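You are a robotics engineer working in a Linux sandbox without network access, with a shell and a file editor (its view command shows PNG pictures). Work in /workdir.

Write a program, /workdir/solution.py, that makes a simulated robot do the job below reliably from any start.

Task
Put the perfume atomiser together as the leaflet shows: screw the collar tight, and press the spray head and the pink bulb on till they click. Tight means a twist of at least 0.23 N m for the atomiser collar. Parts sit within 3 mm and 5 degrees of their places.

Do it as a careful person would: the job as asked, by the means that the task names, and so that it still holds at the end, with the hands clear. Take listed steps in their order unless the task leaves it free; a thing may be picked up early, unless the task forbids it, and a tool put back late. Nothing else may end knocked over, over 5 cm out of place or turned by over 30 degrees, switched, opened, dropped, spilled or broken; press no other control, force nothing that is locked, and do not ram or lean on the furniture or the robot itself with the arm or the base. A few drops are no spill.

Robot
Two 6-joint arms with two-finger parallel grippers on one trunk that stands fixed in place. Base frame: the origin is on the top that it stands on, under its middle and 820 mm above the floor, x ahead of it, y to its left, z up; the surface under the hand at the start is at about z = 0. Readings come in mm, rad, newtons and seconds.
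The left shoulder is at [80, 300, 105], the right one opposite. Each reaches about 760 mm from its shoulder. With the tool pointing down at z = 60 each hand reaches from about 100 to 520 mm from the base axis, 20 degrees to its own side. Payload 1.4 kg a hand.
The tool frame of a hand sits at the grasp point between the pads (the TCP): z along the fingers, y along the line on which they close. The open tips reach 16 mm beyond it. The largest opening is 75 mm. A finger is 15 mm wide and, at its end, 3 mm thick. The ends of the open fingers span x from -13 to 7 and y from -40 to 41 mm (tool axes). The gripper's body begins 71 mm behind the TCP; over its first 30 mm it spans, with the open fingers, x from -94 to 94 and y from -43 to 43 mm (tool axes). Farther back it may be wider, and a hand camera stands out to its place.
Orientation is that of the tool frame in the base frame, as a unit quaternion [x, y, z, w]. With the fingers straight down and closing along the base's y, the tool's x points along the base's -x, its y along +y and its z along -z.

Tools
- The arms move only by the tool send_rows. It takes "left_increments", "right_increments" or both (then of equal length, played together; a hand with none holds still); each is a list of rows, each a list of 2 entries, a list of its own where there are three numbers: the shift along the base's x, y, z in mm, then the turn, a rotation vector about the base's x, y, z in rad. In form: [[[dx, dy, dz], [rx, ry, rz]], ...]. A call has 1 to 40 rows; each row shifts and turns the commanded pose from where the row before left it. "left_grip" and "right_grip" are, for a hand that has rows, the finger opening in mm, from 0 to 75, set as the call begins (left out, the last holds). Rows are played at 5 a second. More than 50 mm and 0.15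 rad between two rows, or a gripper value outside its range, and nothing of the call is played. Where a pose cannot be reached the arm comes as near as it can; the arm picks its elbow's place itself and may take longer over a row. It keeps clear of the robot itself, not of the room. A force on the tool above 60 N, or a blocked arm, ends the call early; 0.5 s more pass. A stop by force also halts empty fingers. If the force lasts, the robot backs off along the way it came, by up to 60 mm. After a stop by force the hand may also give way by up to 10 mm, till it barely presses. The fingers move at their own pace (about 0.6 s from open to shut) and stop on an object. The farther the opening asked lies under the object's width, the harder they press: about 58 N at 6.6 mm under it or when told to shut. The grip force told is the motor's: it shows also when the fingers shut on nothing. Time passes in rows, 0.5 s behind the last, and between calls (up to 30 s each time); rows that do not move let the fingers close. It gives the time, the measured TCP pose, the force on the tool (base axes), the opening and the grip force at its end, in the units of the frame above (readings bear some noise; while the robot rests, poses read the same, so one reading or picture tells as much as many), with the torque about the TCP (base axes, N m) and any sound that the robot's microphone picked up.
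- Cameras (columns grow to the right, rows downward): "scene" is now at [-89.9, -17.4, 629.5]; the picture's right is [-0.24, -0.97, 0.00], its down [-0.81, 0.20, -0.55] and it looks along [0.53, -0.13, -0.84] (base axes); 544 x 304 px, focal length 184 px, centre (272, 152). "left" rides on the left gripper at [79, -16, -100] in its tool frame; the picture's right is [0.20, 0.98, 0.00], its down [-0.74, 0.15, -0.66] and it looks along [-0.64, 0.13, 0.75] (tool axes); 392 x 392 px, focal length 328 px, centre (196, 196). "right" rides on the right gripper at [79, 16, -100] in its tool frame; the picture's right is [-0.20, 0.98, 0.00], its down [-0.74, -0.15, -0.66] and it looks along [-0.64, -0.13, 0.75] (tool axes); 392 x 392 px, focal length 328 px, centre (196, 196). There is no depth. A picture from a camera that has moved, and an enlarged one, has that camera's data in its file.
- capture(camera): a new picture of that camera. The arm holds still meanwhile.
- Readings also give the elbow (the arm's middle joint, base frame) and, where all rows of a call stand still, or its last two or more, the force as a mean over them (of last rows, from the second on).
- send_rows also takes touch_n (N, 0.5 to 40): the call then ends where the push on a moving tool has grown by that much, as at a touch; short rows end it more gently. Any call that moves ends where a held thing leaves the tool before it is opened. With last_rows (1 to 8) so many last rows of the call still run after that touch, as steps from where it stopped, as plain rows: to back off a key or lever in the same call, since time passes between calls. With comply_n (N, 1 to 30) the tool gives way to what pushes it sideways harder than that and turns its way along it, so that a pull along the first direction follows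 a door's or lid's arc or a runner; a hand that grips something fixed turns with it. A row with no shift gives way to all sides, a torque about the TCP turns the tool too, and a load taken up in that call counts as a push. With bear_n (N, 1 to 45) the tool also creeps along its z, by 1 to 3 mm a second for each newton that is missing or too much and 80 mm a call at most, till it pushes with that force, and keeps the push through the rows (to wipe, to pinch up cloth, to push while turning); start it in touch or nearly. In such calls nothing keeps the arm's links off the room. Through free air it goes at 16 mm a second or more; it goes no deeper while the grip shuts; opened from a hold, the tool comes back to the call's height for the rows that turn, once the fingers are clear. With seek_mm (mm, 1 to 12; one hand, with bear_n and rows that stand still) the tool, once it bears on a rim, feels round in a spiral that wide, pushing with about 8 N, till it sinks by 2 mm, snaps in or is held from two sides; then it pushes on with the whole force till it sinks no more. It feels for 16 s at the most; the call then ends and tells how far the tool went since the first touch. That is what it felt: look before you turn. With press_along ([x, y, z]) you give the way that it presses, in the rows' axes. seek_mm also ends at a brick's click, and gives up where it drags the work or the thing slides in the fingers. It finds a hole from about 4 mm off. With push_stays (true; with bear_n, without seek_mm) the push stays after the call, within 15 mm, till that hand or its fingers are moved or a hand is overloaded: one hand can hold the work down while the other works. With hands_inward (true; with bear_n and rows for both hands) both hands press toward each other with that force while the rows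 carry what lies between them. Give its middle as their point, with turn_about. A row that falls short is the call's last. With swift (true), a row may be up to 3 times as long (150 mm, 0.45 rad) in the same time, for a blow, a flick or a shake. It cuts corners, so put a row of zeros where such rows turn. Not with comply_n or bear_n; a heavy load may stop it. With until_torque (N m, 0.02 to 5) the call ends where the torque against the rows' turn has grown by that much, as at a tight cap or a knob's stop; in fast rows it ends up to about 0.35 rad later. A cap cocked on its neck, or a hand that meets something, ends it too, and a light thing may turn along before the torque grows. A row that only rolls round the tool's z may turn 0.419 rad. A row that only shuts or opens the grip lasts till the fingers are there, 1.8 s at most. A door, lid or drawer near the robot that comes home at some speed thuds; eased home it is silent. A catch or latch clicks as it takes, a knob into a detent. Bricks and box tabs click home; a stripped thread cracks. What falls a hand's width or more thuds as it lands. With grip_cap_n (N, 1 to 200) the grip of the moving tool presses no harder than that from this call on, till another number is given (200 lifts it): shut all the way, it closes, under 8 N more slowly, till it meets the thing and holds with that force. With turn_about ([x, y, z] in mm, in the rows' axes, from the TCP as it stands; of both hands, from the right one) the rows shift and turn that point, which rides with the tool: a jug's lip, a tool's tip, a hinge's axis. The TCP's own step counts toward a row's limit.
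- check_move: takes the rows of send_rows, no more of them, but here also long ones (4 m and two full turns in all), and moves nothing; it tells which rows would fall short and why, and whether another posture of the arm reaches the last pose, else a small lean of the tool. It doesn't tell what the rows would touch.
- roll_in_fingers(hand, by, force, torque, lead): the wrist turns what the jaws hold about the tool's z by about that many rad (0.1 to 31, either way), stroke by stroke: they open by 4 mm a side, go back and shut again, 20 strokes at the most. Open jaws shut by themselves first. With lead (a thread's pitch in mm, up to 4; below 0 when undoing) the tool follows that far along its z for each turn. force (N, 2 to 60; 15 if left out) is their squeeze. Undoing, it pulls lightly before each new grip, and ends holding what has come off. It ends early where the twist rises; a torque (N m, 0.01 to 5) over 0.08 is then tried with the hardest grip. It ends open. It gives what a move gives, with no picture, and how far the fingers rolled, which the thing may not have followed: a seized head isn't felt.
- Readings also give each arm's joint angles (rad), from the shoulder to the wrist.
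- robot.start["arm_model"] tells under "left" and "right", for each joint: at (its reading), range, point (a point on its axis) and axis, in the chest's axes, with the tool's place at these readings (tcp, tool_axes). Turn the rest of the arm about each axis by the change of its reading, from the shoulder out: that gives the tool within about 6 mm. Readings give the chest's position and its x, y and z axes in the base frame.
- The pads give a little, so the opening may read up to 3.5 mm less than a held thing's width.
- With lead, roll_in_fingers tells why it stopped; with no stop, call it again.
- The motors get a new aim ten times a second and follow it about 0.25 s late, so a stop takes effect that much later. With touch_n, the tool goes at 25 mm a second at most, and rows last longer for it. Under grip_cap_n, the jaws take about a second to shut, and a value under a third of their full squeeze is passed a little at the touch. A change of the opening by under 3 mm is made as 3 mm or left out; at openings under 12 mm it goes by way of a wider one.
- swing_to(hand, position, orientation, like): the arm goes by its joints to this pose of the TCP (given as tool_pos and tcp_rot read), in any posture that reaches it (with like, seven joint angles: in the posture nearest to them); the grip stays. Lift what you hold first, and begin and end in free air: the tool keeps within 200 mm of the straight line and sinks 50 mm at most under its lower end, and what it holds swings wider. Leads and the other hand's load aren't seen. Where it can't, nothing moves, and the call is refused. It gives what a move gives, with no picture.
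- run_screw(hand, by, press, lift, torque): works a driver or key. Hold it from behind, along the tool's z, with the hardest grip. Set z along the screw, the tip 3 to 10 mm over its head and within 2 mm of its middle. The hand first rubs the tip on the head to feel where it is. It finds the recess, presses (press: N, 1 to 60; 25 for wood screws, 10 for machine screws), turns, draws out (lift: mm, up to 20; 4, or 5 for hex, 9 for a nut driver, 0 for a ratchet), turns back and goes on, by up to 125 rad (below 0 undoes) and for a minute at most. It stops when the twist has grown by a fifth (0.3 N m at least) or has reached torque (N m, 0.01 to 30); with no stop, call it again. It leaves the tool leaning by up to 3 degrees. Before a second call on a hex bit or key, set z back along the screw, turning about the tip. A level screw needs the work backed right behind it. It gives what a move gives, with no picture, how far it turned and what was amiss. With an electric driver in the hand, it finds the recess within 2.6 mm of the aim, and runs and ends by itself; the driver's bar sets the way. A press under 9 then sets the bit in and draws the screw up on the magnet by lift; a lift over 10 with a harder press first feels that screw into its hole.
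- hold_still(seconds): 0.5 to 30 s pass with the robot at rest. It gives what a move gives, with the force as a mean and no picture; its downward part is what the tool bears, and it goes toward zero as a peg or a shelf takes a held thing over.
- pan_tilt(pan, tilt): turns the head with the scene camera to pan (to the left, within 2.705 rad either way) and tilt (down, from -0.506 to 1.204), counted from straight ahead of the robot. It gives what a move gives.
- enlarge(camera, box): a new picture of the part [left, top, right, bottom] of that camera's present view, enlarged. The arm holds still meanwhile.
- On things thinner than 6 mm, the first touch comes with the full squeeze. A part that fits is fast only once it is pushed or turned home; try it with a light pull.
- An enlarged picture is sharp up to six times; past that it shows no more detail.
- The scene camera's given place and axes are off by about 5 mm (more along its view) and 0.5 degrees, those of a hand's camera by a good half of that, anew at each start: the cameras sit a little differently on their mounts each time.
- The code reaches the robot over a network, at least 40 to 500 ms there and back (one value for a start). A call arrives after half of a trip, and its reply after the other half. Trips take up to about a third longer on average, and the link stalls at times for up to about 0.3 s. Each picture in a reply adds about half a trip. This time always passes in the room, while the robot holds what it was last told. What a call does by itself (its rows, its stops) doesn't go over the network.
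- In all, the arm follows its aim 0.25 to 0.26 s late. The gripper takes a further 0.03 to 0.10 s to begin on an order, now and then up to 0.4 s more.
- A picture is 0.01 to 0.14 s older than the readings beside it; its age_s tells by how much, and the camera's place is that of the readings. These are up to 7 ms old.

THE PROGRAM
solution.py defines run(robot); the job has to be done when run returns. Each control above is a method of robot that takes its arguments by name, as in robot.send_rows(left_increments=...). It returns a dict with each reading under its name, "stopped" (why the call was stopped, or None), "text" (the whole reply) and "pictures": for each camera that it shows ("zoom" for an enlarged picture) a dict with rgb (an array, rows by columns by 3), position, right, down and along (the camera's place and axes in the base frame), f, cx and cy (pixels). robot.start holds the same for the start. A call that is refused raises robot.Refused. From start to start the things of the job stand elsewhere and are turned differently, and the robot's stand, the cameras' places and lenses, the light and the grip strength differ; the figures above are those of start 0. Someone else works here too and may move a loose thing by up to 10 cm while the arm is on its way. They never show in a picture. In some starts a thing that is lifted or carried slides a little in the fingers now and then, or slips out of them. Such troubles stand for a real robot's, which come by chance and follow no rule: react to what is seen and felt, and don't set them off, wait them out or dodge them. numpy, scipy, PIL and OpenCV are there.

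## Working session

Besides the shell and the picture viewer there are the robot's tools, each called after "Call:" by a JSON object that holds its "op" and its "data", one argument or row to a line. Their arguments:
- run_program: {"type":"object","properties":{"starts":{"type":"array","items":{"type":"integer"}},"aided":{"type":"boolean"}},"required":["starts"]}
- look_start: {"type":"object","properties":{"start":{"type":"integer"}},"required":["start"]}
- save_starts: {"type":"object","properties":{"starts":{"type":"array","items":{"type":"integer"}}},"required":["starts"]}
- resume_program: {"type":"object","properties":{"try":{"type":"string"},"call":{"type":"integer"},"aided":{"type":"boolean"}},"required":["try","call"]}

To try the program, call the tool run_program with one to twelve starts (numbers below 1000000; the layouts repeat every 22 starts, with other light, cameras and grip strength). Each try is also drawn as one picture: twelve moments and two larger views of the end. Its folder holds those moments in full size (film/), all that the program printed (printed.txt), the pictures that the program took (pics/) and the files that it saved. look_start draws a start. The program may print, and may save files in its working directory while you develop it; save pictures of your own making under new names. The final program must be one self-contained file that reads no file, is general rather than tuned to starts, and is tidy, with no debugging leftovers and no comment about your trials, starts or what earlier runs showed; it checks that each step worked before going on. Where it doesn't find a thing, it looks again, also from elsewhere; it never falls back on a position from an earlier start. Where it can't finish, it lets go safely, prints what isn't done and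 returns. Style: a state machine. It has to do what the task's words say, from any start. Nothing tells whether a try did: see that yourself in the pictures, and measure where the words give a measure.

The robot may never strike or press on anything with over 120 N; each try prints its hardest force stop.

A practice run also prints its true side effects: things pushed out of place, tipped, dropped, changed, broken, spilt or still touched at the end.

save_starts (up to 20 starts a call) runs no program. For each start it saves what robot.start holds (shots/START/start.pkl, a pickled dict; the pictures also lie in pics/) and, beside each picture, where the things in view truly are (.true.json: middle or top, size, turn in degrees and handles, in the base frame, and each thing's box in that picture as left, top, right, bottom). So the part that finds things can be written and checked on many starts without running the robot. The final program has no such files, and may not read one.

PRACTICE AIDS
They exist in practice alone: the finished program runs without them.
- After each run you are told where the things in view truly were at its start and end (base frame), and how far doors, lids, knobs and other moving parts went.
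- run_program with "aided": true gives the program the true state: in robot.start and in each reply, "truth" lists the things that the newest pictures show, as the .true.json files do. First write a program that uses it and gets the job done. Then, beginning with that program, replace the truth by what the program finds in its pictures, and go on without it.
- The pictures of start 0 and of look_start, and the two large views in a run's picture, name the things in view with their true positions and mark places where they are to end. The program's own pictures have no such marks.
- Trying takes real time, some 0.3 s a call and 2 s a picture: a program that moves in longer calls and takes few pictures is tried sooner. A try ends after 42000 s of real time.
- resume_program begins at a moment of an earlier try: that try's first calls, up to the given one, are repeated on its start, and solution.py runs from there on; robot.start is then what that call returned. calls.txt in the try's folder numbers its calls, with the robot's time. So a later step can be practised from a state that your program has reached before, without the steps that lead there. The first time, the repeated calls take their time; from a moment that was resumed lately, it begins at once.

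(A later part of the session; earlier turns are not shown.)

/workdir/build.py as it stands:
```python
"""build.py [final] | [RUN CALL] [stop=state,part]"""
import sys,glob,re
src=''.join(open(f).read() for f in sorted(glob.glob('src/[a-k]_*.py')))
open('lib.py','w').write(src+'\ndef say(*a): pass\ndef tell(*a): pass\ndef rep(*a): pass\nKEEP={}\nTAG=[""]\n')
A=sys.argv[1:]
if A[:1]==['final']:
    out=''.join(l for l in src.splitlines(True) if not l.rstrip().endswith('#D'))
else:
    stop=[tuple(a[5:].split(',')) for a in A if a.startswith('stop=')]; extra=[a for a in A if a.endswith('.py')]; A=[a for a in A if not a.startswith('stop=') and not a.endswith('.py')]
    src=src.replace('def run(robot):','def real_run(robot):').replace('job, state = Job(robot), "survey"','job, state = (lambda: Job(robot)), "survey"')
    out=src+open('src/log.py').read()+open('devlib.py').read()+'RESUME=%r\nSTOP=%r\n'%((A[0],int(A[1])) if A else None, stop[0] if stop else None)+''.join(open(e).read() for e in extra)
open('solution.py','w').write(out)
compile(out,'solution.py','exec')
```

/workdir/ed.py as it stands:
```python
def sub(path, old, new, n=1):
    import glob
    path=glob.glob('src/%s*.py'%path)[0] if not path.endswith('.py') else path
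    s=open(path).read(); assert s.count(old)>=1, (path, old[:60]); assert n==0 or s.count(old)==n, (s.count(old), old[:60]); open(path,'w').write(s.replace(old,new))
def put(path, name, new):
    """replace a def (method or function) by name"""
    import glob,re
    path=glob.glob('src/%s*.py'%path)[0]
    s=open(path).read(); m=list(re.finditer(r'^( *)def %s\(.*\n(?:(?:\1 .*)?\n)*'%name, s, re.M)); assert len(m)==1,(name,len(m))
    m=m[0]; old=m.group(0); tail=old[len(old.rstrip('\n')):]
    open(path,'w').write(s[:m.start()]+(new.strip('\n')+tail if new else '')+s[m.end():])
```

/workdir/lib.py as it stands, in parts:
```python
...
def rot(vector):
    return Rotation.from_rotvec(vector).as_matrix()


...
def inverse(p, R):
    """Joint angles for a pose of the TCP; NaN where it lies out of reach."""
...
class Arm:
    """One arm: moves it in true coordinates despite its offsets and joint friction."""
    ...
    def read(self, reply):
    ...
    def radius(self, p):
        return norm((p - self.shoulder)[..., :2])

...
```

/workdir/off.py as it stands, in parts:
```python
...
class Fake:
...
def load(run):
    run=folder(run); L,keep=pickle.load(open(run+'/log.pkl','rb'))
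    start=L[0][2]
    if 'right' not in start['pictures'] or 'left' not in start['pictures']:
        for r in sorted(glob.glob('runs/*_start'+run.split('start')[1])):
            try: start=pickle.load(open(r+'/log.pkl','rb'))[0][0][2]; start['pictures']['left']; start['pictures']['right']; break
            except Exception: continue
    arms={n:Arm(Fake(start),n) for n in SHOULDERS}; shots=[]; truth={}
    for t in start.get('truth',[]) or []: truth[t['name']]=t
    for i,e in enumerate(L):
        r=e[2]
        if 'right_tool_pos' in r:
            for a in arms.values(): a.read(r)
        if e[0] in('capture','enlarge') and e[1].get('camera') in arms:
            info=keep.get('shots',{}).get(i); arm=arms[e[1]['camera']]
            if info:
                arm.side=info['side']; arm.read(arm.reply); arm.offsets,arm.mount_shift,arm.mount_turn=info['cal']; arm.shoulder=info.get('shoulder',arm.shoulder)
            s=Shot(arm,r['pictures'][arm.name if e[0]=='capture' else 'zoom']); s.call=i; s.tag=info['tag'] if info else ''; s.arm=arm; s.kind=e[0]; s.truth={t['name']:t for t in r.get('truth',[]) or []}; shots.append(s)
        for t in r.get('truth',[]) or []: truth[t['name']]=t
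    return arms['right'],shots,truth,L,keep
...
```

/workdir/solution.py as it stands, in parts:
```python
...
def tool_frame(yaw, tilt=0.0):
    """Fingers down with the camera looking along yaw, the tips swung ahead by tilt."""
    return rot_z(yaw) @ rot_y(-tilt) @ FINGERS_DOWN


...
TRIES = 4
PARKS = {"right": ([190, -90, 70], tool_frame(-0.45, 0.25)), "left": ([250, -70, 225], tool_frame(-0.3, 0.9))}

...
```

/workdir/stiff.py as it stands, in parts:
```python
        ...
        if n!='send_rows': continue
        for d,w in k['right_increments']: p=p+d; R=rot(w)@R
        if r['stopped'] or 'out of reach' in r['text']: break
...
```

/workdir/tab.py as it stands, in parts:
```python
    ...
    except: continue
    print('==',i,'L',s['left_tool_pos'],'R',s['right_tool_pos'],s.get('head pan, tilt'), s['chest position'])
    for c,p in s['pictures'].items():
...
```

Call:
{"op": "run_program", "data": {
  "starts": [315,319,235],
  "aided": true
}}

```text
start 315: the program ran to its end; ended at 1307 s after 564 calls; force stops 0; side effects: none; picture: runs/053_start315/film.png
truly, at the start (base frame, mm): cut glass flacon middle [270.0, -40.0, 40.0], turned 62.0 degrees; atomiser bulb middle [349.0, -179.0, 38.0], turned -80.0 degrees; curling wand switch middle [338.0, -329.0, 36.0], turned to -0.0 degrees (shut 0.0, open 50.0); wax heat dial middle [395.0, 210.0, 32.0], turned to 0.0 degrees (shut 0.0, open 140.0); roller heater switch middle [395.0, 363.0, 20.0], turned to -0.0 degrees (shut 0.0, open 50.0); rechargeable cell middle [442.0, -311.0, 0.0], turned -60.0 degrees; wax warmer middle [482.0, 226.0, 30.0], turned -80.0 degrees; curling wand middle [360.0, -426.0, 10.0], turned -80.0 degrees; roller heater lid middle [450.0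, 449.0, 94.0], turned to -0.0 degrees (shut 0.0, open 95.0); sprung minus contact middle [566.0, -298.0, 16.0], slid to -0.0 (shut 0.0, open 4.0); roller heater middle [451.0, 449.0, 27.0], turned -80.0 degrees; wax warmer cord middle [595.0, 318.0, 75.0]; battery charger middle [578.0, -295.0, 6.0], turned -80.0 degrees; curling wand cord middle [583.0, -200.0, 41.0]; lavender oil bottle middle [489.0, -489.0, 59.0], turned -80.0 degrees; hair dryer middle [262.0, 430.0, 28.0], turned -80.0 degrees
truly, at the end (base frame, mm): cut glass flacon middle [270.0, -44.0, 40.0], turned -20.0 degrees; dip tube middle [270.0, -44.0, 63.0], turned -167.0 degrees; atomiser collar middle [270.0, -44.0, 79.0], turned -88.0 degrees; spray head middle [267.0, -50.0, 109.0], turned -20.0 degrees; atomiser bulb middle [269.0, -43.0, 142.0], turned -55.0 degrees; curling wand switch middle [338.0, -329.0, 36.0], turned to -0.0 degrees (shut 0.0, open 50.0); curling wand middle [360.0, -426.0, 10.0], turned -80.0 degrees; lavender oil bottle pump middle [482.0, -491.0, 149.0], slid to -0.0 (shut 0.0, open 14.0); rechargeable cell middle [442.0, -311.0, 0.0], turned -60.0 degrees; rose face cloth middle [187.0, -598.0, -5.0], its own corners [[320.0, -712.0, -5.0], [303.0, -473.0, -5.0], [61.0, -489.0, -5.0], [79.0, -727.0, -5.0]], 100% lying open; lavender oil bottle middle [489.0, -489.0, 59.0], turned -80.0 degrees; wax heat dial middle [395.0, 210.0, 32.0], turned to 0.0 degrees (shut 0.0, open 140.0); wax warmer plug middle [611.0, 310.0, 252.0], turned -80.0 degrees; diffuser button middle [548.0, -463.0, 13.0], slid to -0.0 (shut 0.0, open 3.0); roller drawer middle [107.0, -297.0, -130.0], slid to 31.4 (shut 0.0, open 240.0); wax warmer middle [482.0, 226.0, 30.0], turned -80.0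 degrees
truly, parts that move: curling wand switch turns from 0 (shut) to 50 (open) degrees: -0 at the start, -0 to -0 on the way, -0 at the end; wax heat dial turns from 0 (shut) to 140 (open) degrees: 0 at the start, 0 to 0 on the way, 0 at the end; roller heater switch turns from 0 (shut) to 50 (open) degrees: -0 at the start, -0 to -0 on the way, -0 at the end; roller heater lid turns from 0 (shut) to 95 (open) degrees: -0 at the start, -0 to -0 on the way, -0 at the end; sprung minus contact slides from 0 (shut) to 4 (open) mm: -0 at the start, -0 to -0 on the way, -0 at the end; hair dryer switch turns from 0 (shut) to 50 (open) degrees: -0 at the start, -0 to -0 on the way, -0 at the end; lavender oil bottle pump slides from 0 (shut) to 14 (open) mm: -0 at the start, -0 to -0 on the way, -0 at the end; nail lamp button slides from 0 (shut) to 3 (open) mm: -0 at the start, -0 to -0 on the way, -0 at the end
The atomiser is put together.

start 319: the program ran to its end; ended at 1270 s after 535 calls; force stops 0; side effects: none; picture: runs/053_start319/film.png
truly, at the start (base frame, mm): cut glass flacon middle [231.0, -71.0, 37.0], turned -153.0 degrees; dip tube middle [311.0, 4.0, 44.0], turned -86.0 degrees; atomiser collar middle [365.0, -21.0, 8.0], turned -54.0 degrees; spray head middle [261.0, -164.0, 23.0], turned -86.0 degrees; roller heater switch middle [434.0, 306.0, 18.0], turned to -0.0 degrees (shut 0.0, open 50.0); roller heater lid middle [501.0, 383.0, 92.0], turned to -0.0 degrees (shut 0.0, open 95.0); rechargeable cell middle [382.0, -367.0, -1.0], turned -68.0 degrees; wax heat dial middle [412.0, 155.0, 30.0], turned to 0.0 degrees (shut 0.0, open 140.0); curling wand cord middle [539.0, -277.0, 39.0]; curling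 wand switch middle [277.0, -369.0, 35.0], turned to -0.0 degrees (shut 0.0, open 50.0); roller heater middle [502.0, 383.0, 25.0], turned -88.0 degrees; sprung minus contact middle [507.0, -372.0, 14.0], slid to -0.0 (shut 0.0, open 4.0); hair dryer middle [312.0, 392.0, 26.0], turned -88.0 degrees; battery charger middle [520.0, -371.0, 4.0], turned -88.0 degrees; wax warmer middle [500.0, 158.0, 28.0], turned -88.0 degrees; toothbrush charger middle [547.0, -230.0, 7.0], turned -88.0 degrees
truly, at the end (base frame, mm): cut glass flacon middle [246.0, -69.0, 37.0], turned -25.0 degrees; dip tube middle [246.0, -68.0, 60.0], turned 46.0 degrees; atomiser collar middle [246.0, -69.0, 75.0], turned 6.0 degrees; spray head middle [243.0, -74.0, 104.0], turned -24.0 degrees; atomiser bulb middle [246.0, -68.0, 136.0], turned -54.0 degrees; curling wand switch middle [277.0, -369.0, 35.0], turned to -0.0 degrees (shut 0.0, open 50.0); curling wand middle [285.0, -469.0, 9.0], turned -88.0 degrees; lavender oil bottle pump middle [397.0, -551.0, 147.0], slid to -0.0 (shut 0.0, open 14.0); rechargeable cell middle [382.0, -367.0, -1.0], turned -68.0 degrees; lavender oil bottle middle [403.0, -550.0, 57.0], turned -88.0 degrees; diffuser button middle [465.0, -533.0, 11.0], slid to -0.0 (shut 0.0, open 3.0); sprung minus contact middle [507.0, -372.0, 14.0], slid to -0.0 (shut 0.0, open 4.0); battery charger middle [520.0, -371.0, 4.0], turned -88.0 degrees; rose face cloth middle [89.0, -614.0, -7.0], its own corners [[204.0, -746.0, -7.0], [221.0, -507.0, -7.0], [-20.0, -488.0, -7.0], [-37.0, -726.0, -7.0]], 100% lying open; oil diffuser lid middle [537.0, -531.0, 99.0], turned to -0.0 degrees (shut 0.0, open 100.0); wax heat dial middle [412.0, 155.0, 30.0], turned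 to 0.0 degrees (shut 0.0, open 140.0)
truly, parts that move: roller heater switch turns from 0 (shut) to 50 (open) degrees: -0 at the start, -0 to -0 on the way, -0 at the end; roller heater lid turns from 0 (shut) to 95 (open) degrees: -0 at the start, -0 to -0 on the way, -0 at the end; wax heat dial turns from 0 (shut) to 140 (open) degrees: 0 at the start, 0 to 0 on the way, 0 at the end; curling wand switch turns from 0 (shut) to 50 (open) degrees: -0 at the start, -0 to -0 on the way, -0 at the end; sprung minus contact slides from 0 (shut) to 4 (open) mm: -0 at the start, -0 to -0 on the way, -0 at the end; ultrasonic cleaner lid turns from 0 (shut) to 100 (open) degrees: -0 at the start, -0 to -0 on the way, -0 at the end; nail lamp button slides from 0 (shut) to 3 (open) mm: -0 at the start, -0 to -0 on the way, -0 at the end; hair dryer switch turns from 0 (shut) to 50 (open) degrees: -0 at the start, -0 to -0 on the way, -0 at the end
The atomiser is put together.

start 235: the program ran to its end; ended at 1180 s after 497 calls; force stops 0; side effects: none; picture: runs/053_start235/film.png
truly, at the start (base frame, mm): cut glass flacon middle [331.0, -90.0, 37.0], turned -155.0 degrees; atomiser bulb middle [318.0, -256.0, 36.0], turned -84.0 degrees; roller heater switch middle [472.0, 276.0, 19.0], turned to -0.0 degrees (shut 0.0, open 50.0); hair dryer switch middle [371.0, 400.0, 39.0], turned to -0.0 degrees (shut 0.0, open 50.0); hair dryer middle [354.0, 367.0, 27.0], turned -91.0 degrees; roller heater lid middle [542.0, 350.0, 93.0], turned to -0.0 degrees (shut 0.0, open 95.0); rechargeable cell middle [390.0, -395.0, 0.0], turned -71.0 degrees; curling wand cord middle [550.0, -312.0, 40.0]; roller heater middle [543.0, 350.0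, 26.0], turned -91.0 degrees; hot roller middle [379.0, 457.0, 21.0], turned 89.0 degrees; toothbrush charger middle [561.0, -266.0, 8.0], turned -91.0 degrees; battery charger middle [527.0, -405.0, 5.0], turned -91.0 degrees; curling wand middle [289.0, -492.0, 9.0], turned -91.0 degrees; wax warmer middle [531.0, 125.0, 29.0], turned -91.0 degrees; atomiser parts board middle [307.0, -111.0, 25.0], turned -84.0 degrees; battery charger cord middle [650.0, -356.0, 77.0]
truly, at the end (base frame, mm): cut glass flacon middle [336.0, -90.0, 37.0], turned -37.0 degrees; dip tube middle [336.0, -90.0, 60.0], turned 80.0 degrees; atomiser collar middle [336.0, -90.0, 75.0], turned 91.0 degrees; spray head middle [332.0, -94.0, 104.0], turned -39.0 degrees; atomiser bulb middle [336.0, -88.0, 136.0], turned -55.0 degrees; curling wand switch middle [285.0, -392.0, 36.0], turned to -0.0 degrees (shut 0.0, open 50.0); curling wand middle [289.0, -492.0, 9.0], turned -91.0 degrees; rechargeable cell middle [390.0, -395.0, 0.0], turned -71.0 degrees; lavender oil bottle pump middle [396.0, -579.0, 148.0], slid to -0.0 (shut 0.0, open 14.0); lavender oil bottle middle [403.0, -579.0, 58.0], turned -91.0 degrees; diffuser button middle [466.0, -564.0, 12.0], slid to -0.0 (shut 0.0, open 3.0); battery charger middle [527.0, -405.0, 5.0], turned -91.0 degrees; curling wand cord middle [550.0, -312.0, 40.0]; atomiser parts board middle [308.0, -111.0, 25.0], turned -83.0 degrees; oil diffuser lid middle [537.0, -565.0, 99.0], turned to -0.0 degrees (shut 0.0, open 100.0); wax heat dial middle [443.0, 126.0, 31.0], turned to 0.0 degrees (shut 0.0, open 140.0)
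truly, parts that move: roller heater switch turns from 0 (shut) to 50 (open) degrees: -0 at the start, -0 to -0 on the way, -0 at the end; hair dryer switch turns from 0 (shut) to 50 (open) degrees: -0 at the start, -0 to -0 on the way, -0 at the end; roller heater lid turns from 0 (shut) to 95 (open) degrees: -0 at the start, -0 to -0 on the way, -0 at the end; lavender oil bottle pump slides from 0 (shut) to 14 (open) mm: -0 at the start, -0 to -0 on the way, -0 at the end; curling wand switch turns from 0 (shut) to 50 (open) degrees: -0 at the start, -0 to -0 on the way, -0 at the end; ultrasonic cleaner lid turns from 0 (shut) to 100 (open) degrees: -0 at the start, -0 to -0 on the way, -0 at the end; wax heat dial turns from 0 (shut) to 140 (open) degrees: 0 at the start, 0 to 0 on the way, 0 at the end; cleaner start button slides from 0 (shut) to 3 (open) mm: -0 at the start, -0 to -0 on the way, -0 at the end
The atomiser is put together.
```

```bash
cd /workdir && ./sm 053 1500; for d in runs/053*; do grep -h "inspect flacon\|regrip\|GIVE" $d/say.txt | sed 's/  */ /g' | cut -c1-130; done
```

```text
053_start235 see(0.13) 
  [51]!enter:the flacon is not where it was expected overview Et16 s0.7 see(0.12) 
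  [118]!enter:the flacon is not where it was expected overview Er5 s0.7 [153]stand_up see(0.10) 
  [188]!enter:the flacon is not where it was expected overview Ec7 s4.9 s3.9 s2.6 s1.5 s0.5 s0.1 [300]carry-1.59 [332]twist T0.50/-0.49 s-0.2 see(0.18) 
  [368]!enter:the flacon is not where it was expected overview Eh7 <snap> s-0.1 see(0.15) 
  [449]!enter:the flacon is not where it was expected overview Eb5 <snap> s0.2 [496]finish
053_start315 see(0.12) 
  [57]!enter:the flacon is not where it was expected overview Et6 s1.6 see(0.14) 
  [135]!enter:the flacon is not where it was expected overview Er4 s-0.5 [171]stand_up see(0.07) 
  [203]!enter:the flacon is not where it was expected overview Ec6 s4.4 s3.3 s2.3 s1.2 s0.7 s0.5 [325]carry-2.60 [348]carry-0.34 [380]twist T0.56/-0.48 s0.2 see(0.15) 
  [416]!enter:the flacon is not where it was expected 
  [419]!search:a move was stopped: out of reach overview Eh8 <snap> s-0.1 see(0.15) 
  [509]!enter:the flacon is not where it was expected 
  [512]!search:a move was stopped: out of reach 
  [517]!search:a move was stopped: out of reach 
  [520]!search:a move was stopped: out of reach overview Eb6 <snap> s0.2 [563]finish
053_start319 overview [64]carry0.00 see(0.19) 
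  [92]!enter:the flacon is not where it was expected overview Et5 s0.0 see(0.07) 
  [146]!enter:the flacon is not where it was expected overview Er5 s0.1 [181]stand_up see(0.13) 
  [211]!enter:the flacon is not where it was expected overview Ec5 s5.3 s3.9 s3.0 s2.0 s1.0 s0.2 [331]carry-2.60 [365]twist T0.54/-0.50 s-0.1 see(0.19) 
  [405]!enter:the flacon is not where it was expected overview Eh6 <snap> s-0.4 see(0.20) 
  [486]!enter:the flacon is not where it was expected overview Eb6 <snap> s0.7 [534]finish
[40] inspect flacon [320.66 -92.39 3.77] [1.32 0.37 0.24] [ 0. -0. 1.] 0.88
[69] inspect flacon [320.51 -92.3 2.08] [ 0.47 0.6 -1.45] [0. 0. 1.] 0.81
[136] inspect flacon [321.74 -92.06 2.2 ] [ 0.17 0.3 -1.33] [0. 0. 1.] 0.73
[153] regrip collar z [ 0.08 -0.06 -1. ] x [ 0.8 -0.6 0.1]
[206] inspect flacon [321.04 -92.6 2.48] [ 0.95 1.69 -1.05] [ 0. -0. 1.] 0.70
[386] inspect flacon [324.22 -92.13 2.07] [ 0.3 0.19 -1.46] [ 0. -0. 1.] 0.79
[467] inspect flacon [325.05 -93.05 2.29] [ 0.35 -0.89 -1.24] [0. 0. 1.] 0.75
[40] inspect flacon [266.97 -34.57 -1.61] [-0.24 0.75 0.26] [ 0. -0. 1.] 0.86
[75] inspect flacon [268.17 -33.95 -3.02] [ 1.14 -0.38 -1.16] [0. 0. 1.] 0.74
[153] inspect flacon [267.36 -33.62 -1.83] [ 0.52 -0.13 0.03] [0. 0. 1.] 0.72
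[171] regrip collar z [ 0.09 -0.04 -1. ] x [ 0.92 -0.38 0.1 ]
[221] inspect flacon [267.68 -33.99 -2.63] [ 0.6 -0.62 -0.76] [ 0. -0. 1.] 0.69
[437] inspect flacon [267.46 -37.57 -2.79] [ 1.37 1.61 -0.93] [0. 0. 1.] 0.70
[538] inspect flacon [267.35 -37.68 -2.02] [ 0.93 0.54 -0.15] [ 0. -0. 1.] 0.67
[40] inspect flacon [230.15 -73.49 -2.42] [-6.29 -0.94 -0.33] [-0. -0. 1.] 0.04
[44] inspect flacon [ 501.94 -366.43 -9.93] [6.72 0.73 0.07] [-0. 0. 1.] 0.16
[48] inspect flacon [476.21 99.37 -10.39] [-3.17 3.68 -0.39] [-0. 0. 1.] 0.12
[64] inspect flacon [329.65 -67.6 -2.52] [ 0.53 -0.89 -0.43] [0. 0. 1.] 0.86
[110] inspect flacon [261.03 -66.73 -2.6 ] [ 0.81 0.47 -0.51] [ 0. -0. 1.] 0.83
[164] inspect flacon [261.82 -67.33 -1.69] [ 0.42 -1.89 0.39] [-0. -0. 1.] 0.77
[181] regrip collar z [ 0.09 -0.04 -0.99] x [ 0.9 -0.43 0.1 ]
[229] inspect flacon [260.97 -66.51 -2.32] [-0.47 0.49 -0.24] [-0. -0. 1.] 0.79
[423] inspect flacon [251.72 -71.66 -2.59] [ 1.58 0.6 -0.5 ] [0. 0. 1.] 0.77
[504] inspect flacon [251.4 -71.69 -2.5 ] [-0.95 -0.04 -0.41] [-0. 0. 1.] 0.66
```

```bash
cd /workdir && cat > t.py <<'EOF'
from off import *
L,keep=pickle.load(open('runs/053_start315/log.pkl','rb'))
arm=Arm(Fake(L[0][2]),'right')
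for i,e in enumerate(L):
    t=e[2].get('text','')
    if 'out of reach' in t:
        k=t.index('out of reach'); arm.read(e[2]); print(i,len(e[1]['right_increments']),t[max(0,k-200):k+260].replace('\n',' | ')); print('   end',arm.motors,arm.pose_as_read[0]); 
        j=i-1
        while 'right_tool_pos' not in L[j][2]: j-=1
        arm.read(L[j][2]); p,R=arm.pose_as_read; out=[]
        for n,(d,r) in enumerate(e[1]['right_increments']):
            p=p+d; R=rot(r)@R
            if n%4==3: print('     ',n+1,p.round(),inverse(p-arm.shoulder,R), 'cam r %.0f'%arm.radius(p+R@[88,18,-110]))
        print('   left',e[2]['left_tool_pos'],e[2]['left_elbow'])
EOF
python3 t.py | cut -c1-520 | head -48
```

```text
419 12  | right_wrist_torque: [0.06, 0.01, -0.02] | right_opening: 16.8 | right_grip_force: 59.2 | right_joint angles: [1.154, 0.576, 0.0, 0.887, 1.358, 1.581, -1.175] | right_elbow: [125.9, -150.0, 326.9] | right hand out of reach, approached as far as the arm can: row 11 (row 11: the arm would meet the other arm; short by 13.0 mm and 0.052 rad) | right joints allow a turn about the tool's z of: [0.0, -0.698] | chest position: [0.1, 0.1, 105.0] | chest axes: [[1.0, 0.0, 0.0], [0.
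   end [ 1.15  0.58  0.88  1.36  1.58 -1.17] [285.5 103.8 180.1]
      4 [302.   2. 157.] [ 0.97  0.34  1.29  1.27  1.55 -0.89] cam r 307
      8 [297.  66. 171.] [ 1.09  0.49  1.05  1.32  1.58 -1.08] cam r 364
      12 [283. 112. 178.] [ 1.18  0.59  0.88  1.35  1.61 -1.21] cam r 403
   left [308.5, 228.6, 344.3] [-33.0, 324.8, 342.0]
512 23 7] | right_wrist_torque: [-0.05, 0.0, -0.04] | right_opening: 36.1 | right_grip_force: 59.2 | right_joint angles: [1.166, 0.59, 0.0, 0.785, 1.48, 1.595, -0.925] | right_elbow: [126.0, -147.0, 324.0] | right hand out of reach, approached as far as the arm can: row 18 (row 18: the arm would meet the other arm; short by 7.0 mm and 0.07 rad) | right joints allow a turn about the tool's z of: [0.0, -1.047] | chest position: [0.1, 0.1, 105.0] | chest axes: [[1.0, 0.0, 0.0], [0.0,
   end [ 1.17  0.59  0.79  1.48  1.6  -0.93] [268.7  86.9 193.3]
      4 [221.  25. 192.] [ 1.13  0.38  1.09  1.46  1.6  -0.04] cam r 253
      8 [234.  46. 193.] [ 1.14  0.45  0.98  1.47  1.56 -0.32] cam r 275
      12 [251.  67. 195.] [ 1.15  0.53  0.86  1.48  1.56 -0.61] cam r 310
      16 [266.  91. 196.] [ 1.16  0.62  0.73  1.5   1.56 -0.89] cam r 355
      20 [279. 118. 198.] [ 1.17  0.71  0.58  1.53  1.57 -1.17] cam r 404
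   left [308.5, 228.6, 344.4] [-33.0, 324.8, 342.0]
517 24  | right_wrist_torque: [0.06, -0.03, -0.08] | right_opening: 36.1 | right_grip_force: 59.1 | right_joint angles: [1.183, 0.508, 0.0, 0.998, 1.166, 1.592, 0.812] | right_elbow: [116.0, -162.0, 335.9] | right hand out of reach, approached as far as the arm can: row 3 (row 3: the arm would meet the other arm; short by 8.0 mm and 0.087 rad) | right joints allow a turn about the tool's z of: [1.222, 0.0] | chest position: [0.1, 0.1, 105.0] | chest axes: [[1.0, 0.0, 0.0], [0.0, 1
   end [1.18 0.51 1.   1.17 1.59 0.81] [211.7 147.  182.8]
      4 [233. 140. 168.] [1.16 0.58 0.93 1.2  1.6  0.59] cam r 380
      8 [269. 130. 167.] [1.11 0.63 0.84 1.23 1.61 0.2 ] cam r 359
      12 [308. 120. 168.] [ 1.07  0.67  0.77  1.24  1.61 -0.19] cam r 359
      16 [348. 112. 170.] [ 1.02  0.71  0.72  1.24  1.6  -0.58] cam r 381
      20 [386. 106. 174.] [ 0.97  0.73  0.68  1.24  1.58 -0.97] cam r 423
      24 [413. 102. 176.] [ 0.93  0.75  0.67  1.24  1.57 -1.27] cam r 460
   left [308.5, 228.6, 344.4] [-33.0, 324.8, 342.0]
520 26  | right_wrist_torque: [0.01, -0.03, -0.06] | right_opening: 36.1 | right_grip_force: 58.8 | right_joint angles: [1.183, 0.508, 0.0, 0.998, 1.164, 1.592, 0.782] | right_elbow: [116.1, -163.0, 335.9] | right hand out of reach, approached as far as the arm can: row 2 (row 2: the arm would meet the other arm; short by 4.0 mm and 0.07 rad) | right joints allow a turn about the tool's z of: [1.222, 0.0] | chest position: [0.1, 0.1, 105.0] | chest axes: [[1.0, 0.0, 0.0], [0.0, 1.
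   end [1.18 0.51 1.   1.16 1.59 0.78] [211.9 146.1 182.5]
      4 [219. 136. 180.] [1.18 0.55 0.93 1.23 1.58 0.53] cam r 365
      8 [230. 123. 177.] [1.17 0.57 0.89 1.27 1.58 0.17] cam r 337
      12 [244. 114. 177.] [ 1.17  0.59  0.84  1.32  1.58 -0.18] cam r 328
      16 [259. 109. 179.] [ 1.17  0.62  0.8   1.37  1.57 -0.53] cam r 341
      20 [273. 110. 182.] [ 1.16  0.64  0.76  1.41  1.57 -0.89] cam r 371
      24 [285. 115. 185.] [ 1.16  0.67  0.71  1.46  1.57 -1.24] cam r 412
   left [308.5, 228.6, 344.4] [-33.0, 324.8, 342.0]
```

```bash
cd /workdir && cat > t.py <<'EOF'
import json,glob,numpy as np
seen={}
for f in glob.glob('shots/*/pics/*.true.json')+glob.glob('shots/*/*.true.json'):
    s=int(f.split('/')[1]); j=json.load(open(f)); j=j if isinstance(j,list) else j.get('things',j)
    for t in j:
        if 'foot_top_z' in t and t['foot_top_z'][1]>170 and t['centre'][1]>150 and t['centre'][0]<520: seen.setdefault(t['name'],[]).append((s,t['centre'],t['foot_top_z'],t.get('size')))
for k,v in seen.items(): print(k,len(v),sorted(v,key=lambda x:x[1][1])[:2])
import pickle
for s in range(22):
    st=pickle.load(open('shots/%d/start.pkl'%s,'rb')); print(s,np.round(st['left_tool_pos']),end='; ')
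EOF
python3 t.py | cut -c1-900; grep -h cal2 runs/047*/say.txt | cut -c1-50 | head -12; ls runs | grep 047 | tr '\n' ' '
```

```text
atomiser leaflet 9 [(16, [417.0, 488.0, 126.0], [-7.0, 258.0], [420.0, 193.0, 265.0]), (16, [417.0, 488.0, 126.0], [-7.0, 258.0], [420.0, 193.0, 265.0])]
0 [397. 299. 133.]; 1 [398. 294. 121.]; 2 [398. 293. 130.]; 3 [398. 295. 114.]; 4 [401. 295. 126.]; 5 [398. 294. 114.]; 6 [397. 295. 150.]; 7 [421. 288. 120.]; 8 [398. 294. 129.]; 9 [397. 293. 133.]; 10 [403. 294. 119.]; 11 [398. 294. 114.]; 12 [398. 294. 114.]; 13 [397. 293. 114.]; 14 [400. 294. 125.]; 15 [398. 294. 113.]; 16 [236. 461. 115.]; 17 [398. 297. 113.]; 18 [398. 294. 133.]; 19 [397. 293. 133.]; 20 [398. 294. 113.]; 21 [397. 293. 114.]; 
[32] cal2 [ 325.1  -204.28   -0.6 ] -89.79 1.001 0
[32] cal2 [ 301.18 -238.17    5.58] -95.98 0.987 0
[32] cal2 [ 300.71 -153.68   -1.52] -97.00 0.943 0
[32] cal2 [325.51 -23.1   -2.9 ] -80.18 1.019 0.43
[32] cal2 [ 328.24 -167.73   11.17] -75.89 1.022 0
[32] cal2 [ 326.37 -152.32    6.63] -80.13 0.946 0
[32] cal2 [298.31 -84.39  -2.57] -86.38 0.989 0.39
[32] cal2 [ 255.5  -160.17    3.83] -103.38 1.041 
[32] cal2 [ 243.24 -337.29    6.88] -100.16 0.999 
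[30] cal2 [ 251.98 -269.52    3.22] -99.75 0.939 0
[32] cal2 [ 301.98 -215.8     0.15] -96.21 0.959 0
[32] cal2 [ 302.72 -140.06    1.5 ] -99.14 0.968 0
047_start265 047_start267 047_start269 047_start271 047_start272 047_start274 047_start275 047_start276 047_start280 047_start281 047_start284 047_start285 
```

```bash
cd /workdir && python3 - <<'EOF'
from ed import *
sub('k_2','"left": ([250, -70, 225], tool_frame(-0.3, 0.9))','"left": ([255, 45, 225], tool_frame(0.15, 0.9))')
EOF
python3 build.py final && python3 unused.py | grep -v "never" ; md5sum solution.py; cp solution.py old/final_B.py; rm -rf old/src_B; cp -r src old/src_B
```

```text
long []
[]
ce33ce7be955f7a7bd048beded43d32c  solution.py
```

Call:
{"op": "run_program", "data": {
  "starts": [320,321,322,323,324,325,326,327,328,329,337,335]
}}

```text
start 320: the program ran to its end; ended at 687 s after 338 calls; force stops 0; side effects: none; picture: runs/054_start320/film.png
truly, at the start (base frame, mm): cut glass flacon middle [296.0, -175.0, 40.0], turned 99.0 degrees; atomiser collar middle [231.0, -139.0, 10.0], turned 177.0 degrees; spray head middle [198.0, -228.0, 26.0], turned -103.0 degrees; atomiser bulb middle [216.0, -305.0, 39.0], turned -103.0 degrees; hair dryer middle [416.0, 298.0, 27.0], turned -102.0 degrees; hair dryer switch middle [440.0, 327.0, 39.0], turned to -0.0 degrees (shut 0.0, open 50.0); nail lamp button middle [515.0, -239.0, 100.0], slid to -0.0 (shut 0.0, open 3.0); hot roller middle [459.0, 381.0, 22.0], turned 78.0 degrees; curling wand cord middle [474.0, -406.0, 41.0]; toothbrush charger middle [494.0, -362.0, 9.0], turned -102.0 degrees; roller heater switch middle [513.0, 186.0, 20.0], turned to -0.0 degrees (shut 0.0, open 50.0); nail lamp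 middle [507.0, -181.0, 44.0], turned -102.0 degrees; roller heater lid middle [597.0, 244.0, 93.0], turned to -0.0 degrees (shut 0.0, open 95.0); toothbrush charger cord middle [597.0, -320.0, 76.0]; rechargeable cell middle [300.0, -455.0, 0.0], turned -82.0 degrees; roller heater middle [598.0, 244.0, 27.0], turned -102.0 degrees
truly, at the end (base frame, mm): cut glass flacon middle [288.0, -174.0, 40.0], turned -51.0 degrees; dip tube middle [288.0, -174.0, 64.0], turned 92.0 degrees; atomiser collar middle [288.0, -174.0, 80.0], turned 136.0 degrees; spray head middle [282.0, -178.0, 111.0], turned -51.0 degrees; atomiser bulb middle [287.0, -174.0, 145.0], turned -169.0 degrees; rechargeable cell middle [300.0, -455.0, 0.0], turned -82.0 degrees; curling wand middle [181.0, -531.0, 10.0], turned -102.0 degrees; lavender oil bottle pump middle [270.0, -637.0, 148.0], slid to -0.0 (shut 0.0, open 14.0); sprung minus contact middle [420.0, -490.0, 16.0], slid to -0.0 (shut 0.0, open 4.0); curling wand cord middle [474.0, -406.0, 41.0]; battery charger middle [433.0, -493.0, 6.0], turned -102.0 degrees; lavender oil bottle middle [276.0, -638.0, 58.0], turned -102.0 degrees; atomiser parts board middle [255.0, -156.0, 28.0], turned -103.0 degrees; toothbrush charger middle [494.0, -362.0, 9.0], turned -102.0 degrees; diffuser button middle [341.0, -637.0, 13.0], slid to -0.0 (shut 0.0, open 3.0); nail lamp button middle [515.0, -239.0, 100.0], slid to -0.0 (shut 0.0, open 3.0)
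truly, parts that move: hair dryer switch turns from 0 (shut) to 50 (open) degrees: -0 at the start, -0 to -0 on the way, -0 at the end; nail lamp button slides from 0 (shut) to 3 (open) mm: -0 at the start, -0 to -0 on the way, -0 at the end; roller heater switch turns from 0 (shut) to 50 (open) degrees: -0 at the start, -0 to -0 on the way, -0 at the end; roller heater lid turns from 0 (shut) to 95 (open) degrees: -0 at the start, -0 to -0 on the way, -0 at the end; curling wand switch turns from 0 (shut) to 50 (open) degrees: -0 at the start, -0 to -0 on the way, -0 at the end; sprung minus contact slides from 0 (shut) to 4 (open) mm: -0 at the start, -0 to -0 on the way, -0 at the end; ultrasonic cleaner lid turns from 0 (shut) to 100 (open) degrees: -0 at the start, -0 to -0 on the way, -0 at the end; wax heat dial turns from 0 (shut) to 140 (open) degrees: 0 at the start, 0 to 0 on the way, 0 at the end
The atomiser is put together.

start 321: the program ran to its end; ended at 724 s after 367 calls; force stops 0; side effects: none; picture: runs/054_start321/film.png
truly, at the start (base frame, mm): cut glass flacon middle [362.0, -81.0, 38.0], turned 64.0 degrees; dip tube middle [319.0, -18.0, 45.0], turned -88.0 degrees; atomiser collar middle [323.0, -184.0, 8.0], turned -88.0 degrees; spray head middle [259.0, -186.0, 24.0], turned -88.0 degrees; atomiser bulb middle [295.0, -253.0, 37.0], turned -88.0 degrees; roller heater switch middle [453.0, 270.0, 19.0], turned to -0.0 degrees (shut 0.0, open 50.0); hair dryer switch middle [352.0, 393.0, 38.0], turned to -0.0 degrees (shut 0.0, open 50.0); roller heater lid middle [523.0, 345.0, 92.0], turned to -0.0 degrees (shut 0.0, open 95.0); hair dryer middle [334.0, 360.0, 26.0], turned -90.0 degrees;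 rechargeable cell middle [379.0, -401.0, -1.0], turned -70.0 degrees; curling wand cord middle [538.0, -317.0, 39.0]; roller heater middle [524.0, 345.0, 25.0], turned -90.0 degrees; hot roller middle [359.0, 450.0, 20.0], turned 90.0 degrees; toothbrush charger middle [548.0, -270.0, 7.0], turned -90.0 degrees; wax heat dial middle [426.0, 120.0, 30.0], turned to 0.0 degrees (shut 0.0, open 140.0); battery charger middle [516.0, -410.0, 4.0], turned -90.0 degrees
truly, at the end (base frame, mm): cut glass flacon middle [311.0, -95.0, 38.0], turned -36.0 degrees; dip tube middle [311.0, -95.0, 61.0], turned 152.0 degrees; atomiser collar middle [311.0, -95.0, 77.0], turned -115.0 degrees; spray head middle [307.0, -100.0, 107.0], turned -35.0 degrees; atomiser bulb middle [311.0, -94.0, 140.0], turned -62.0 degrees; curling wand switch middle [273.0, -400.0, 35.0], turned to -0.0 degrees (shut 0.0, open 50.0); curling wand middle [278.0, -500.0, 9.0], turned -90.0 degrees; rechargeable cell middle [379.0, -401.0, -1.0], turned -70.0 degrees; lavender oil bottle pump middle [387.0, -585.0, 147.0], slid to -0.0 (shut 0.0, open 14.0); lavender oil bottle middle [393.0, -585.0, 57.0], turned -90.0 degrees; sprung minus contact middle [503.0, -410.0, 14.0], slid to -0.0 (shut 0.0, open 4.0); hair dryer middle [334.0, 360.0, 26.0], turned -90.0 degrees; roller heater lid middle [523.0, 345.0, 92.0], turned to -0.0 degrees (shut 0.0, open 95.0); diffuser button middle [456.0, -570.0, 11.0], slid to -0.0 (shut 0.0, open 3.0); battery charger middle [516.0, -410.0, 4.0], turned -90.0 degrees; curling wand cord middle [538.0, -317.0, 39.0]
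truly, parts that move: roller heater switch turns from 0 (shut) to 50 (open) degrees: -0 at the start, -0 to -0 on the way, -0 at the end; hair dryer switch turns from 0 (shut) to 50 (open) degrees: -0 at the start, -0 to -0 on the way, -0 at the end; roller heater lid turns from 0 (shut) to 95 (open) degrees: -0 at the start, -0 to -0 on the way, -0 at the end; wax heat dial turns from 0 (shut) to 140 (open) degrees: 0 at the start, 0 to 0 on the way, 0 at the end; curling wand switch turns from 0 (shut) to 50 (open) degrees: -0 at the start, -0 to -0 on the way, -0 at the end; nail lamp button slides from 0 (shut) to 3 (open) mm: -0 at the start, -0 to -0 on the way, -0 at the end; lavender oil bottle pump slides from 0 (shut) to 14 (open) mm: -0 at the start, -0 to -0 on the way, -0 at the end; sprung minus contact slides from 0 (shut) to 4 (open) mm: -0 at the start, -0 to -0 on the way, -0 at the end
The atomiser is put together.

start 322: the program ran to its end; ended at 977 s after 465 calls; force stops 0; side effects: none; picture: runs/054_start322/film.png
truly, at the start (base frame, mm): cut glass flacon middle [383.0, -100.0, 36.0], turned 161.0 degrees; dip tube middle [329.0, -38.0, 43.0], turned -75.0 degrees; atomiser collar middle [370.0, -187.0, 9.0], turned -75.0 degrees; spray head middle [313.0, -203.0, 24.0], turned -75.0 degrees; atomiser bulb middle [360.0, -256.0, 35.0], turned -75.0 degrees; roller heater switch middle [422.0, 275.0, 21.0], turned to -0.0 degrees (shut 0.0, open 50.0); roller heater lid middle [477.0, 362.0, 94.0], turned to -0.0 degrees (shut 0.0, open 95.0); roller heater middle [478.0, 362.0, 27.0], turned -80.0 degrees; rechargeable cell middle [467.0, -398.0, 1.0], turned -60.0 degrees; hair dryer middle [288.0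, 343.0, 28.0], turned -80.0 degrees; wax heat dial middle [421.0, 123.0, 32.0], turned to 0.0 degrees (shut 0.0, open 140.0); hot roller middle [297.0, 436.0, 22.0], turned 100.0 degrees; wax warmer middle [508.0, 138.0, 30.0], turned -80.0 degrees; curling wand middle [386.0, -513.0, 11.0], turned -80.0 degrees; atomiser parts board middle [328.0, -121.0, 25.0], turned -75.0 degrees; curling wand cord middle [609.0, -287.0, 41.0]
truly, at the end (base frame, mm): cut glass flacon middle [348.0, -120.0, 36.0], turned -39.0 degrees; dip tube middle [349.0, -120.0, 58.0], turned 71.0 degrees; atomiser collar middle [348.0, -120.0, 72.0], turned 42.0 degrees; spray head middle [345.0, -124.0, 100.0], turned -40.0 degrees; atomiser bulb middle [349.0, -119.0, 131.0], turned -50.0 degrees; curling wand switch middle [363.0, -416.0, 37.0], turned to -0.0 degrees (shut 0.0, open 50.0); curling wand middle [386.0, -513.0, 11.0], turned -80.0 degrees; rechargeable cell middle [467.0, -398.0, 1.0], turned -60.0 degrees; roller heater lid middle [477.0, 362.0, 94.0], turned to -0.0 degrees (shut 0.0, open 95.0); roller heater plug middle [597.0, 449.0, 252.0], turned -80.0 degrees; lavender oil bottle pump middle [508.0, -578.0, 149.0], slid to -0.0 (shut 0.0, open 14.0); hair dryer middle [288.0, 343.0, 28.0], turned -80.0 degrees; hot roller middle [297.0, 436.0, 22.0], turned 100.0 degrees; atomiser parts board middle [328.0, -121.0, 25.0], turned -75.0 degrees; hair dryer plug middle [582.0, 528.0, 252.0], turned -80.0 degrees; lavender oil bottle middle [514.0, -577.0, 59.0], turned -80.0 degrees
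truly, parts that move: roller heater switch turns from 0 (shut) to 50 (open) degrees: -0 at the start, -0 to -0 on the way, -0 at the end; roller heater lid turns from 0 (shut) to 95 (open) degrees: -0 at the start, -0 to -0 on the way, -0 at the end; wax heat dial turns from 0 (shut) to 140 (open) degrees: 0 at the start, 0 to 0 on the way, 0 at the end; curling wand switch turns from 0 (shut) to 50 (open) degrees: -0 at the start, -0 to -0 on the way, -0 at the end; hair dryer switch turns from 0 (shut) to 50 (open) degrees: -0 at the start, -0 to -0 on the way, -0 at the end; nail lamp button slides from 0 (shut) to 3 (open) mm: -0 at the start, -0 to -0 on the way, -0 at the end; lavender oil bottle pump slides from 0 (shut) to 14 (open) mm: -0 at the start, -0 to -0 on the way, -0 at the end; sprung minus contact slides from 0 (shut) to 4 (open) mm: -0 at the start, -0 to -0 on the way, -0 at the end
The atomiser is put together.

start 323: the program ran to its end; ended at 810 s after 398 calls; force stops 0; side effects: none; picture: runs/054_start323/film.png
truly, at the start (base frame, mm): cut glass flacon middle [331.0, -90.0, 37.0], turned -155.0 degrees; atomiser bulb middle [318.0, -256.0, 36.0], turned -84.0 degrees; roller heater switch middle [472.0, 276.0, 19.0], turned to -0.0 degrees (shut 0.0, open 50.0); hair dryer switch middle [371.0, 400.0, 39.0], turned to -0.0 degrees (shut 0.0, open 50.0); hair dryer middle [354.0, 367.0, 27.0], turned -91.0 degrees; roller heater lid middle [542.0, 350.0, 93.0], turned to -0.0 degrees (shut 0.0, open 95.0); rechargeable cell middle [390.0, -395.0, 0.0], turned -71.0 degrees; curling wand cord middle [550.0, -312.0, 40.0]; roller heater middle [543.0, 350.0, 26.0], turned -91.0 degrees; toothbrush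 charger middle [561.0, -266.0, 8.0], turned -91.0 degrees; battery charger middle [527.0, -405.0, 5.0], turned -91.0 degrees; curling wand middle [289.0, -492.0, 9.0], turned -91.0 degrees; wax warmer middle [531.0, 125.0, 29.0], turned -91.0 degrees; atomiser parts board middle [307.0, -111.0, 25.0], turned -84.0 degrees; battery charger cord middle [650.0, -356.0, 77.0]; toothbrush charger cord middle [655.0, -203.0, 76.0]
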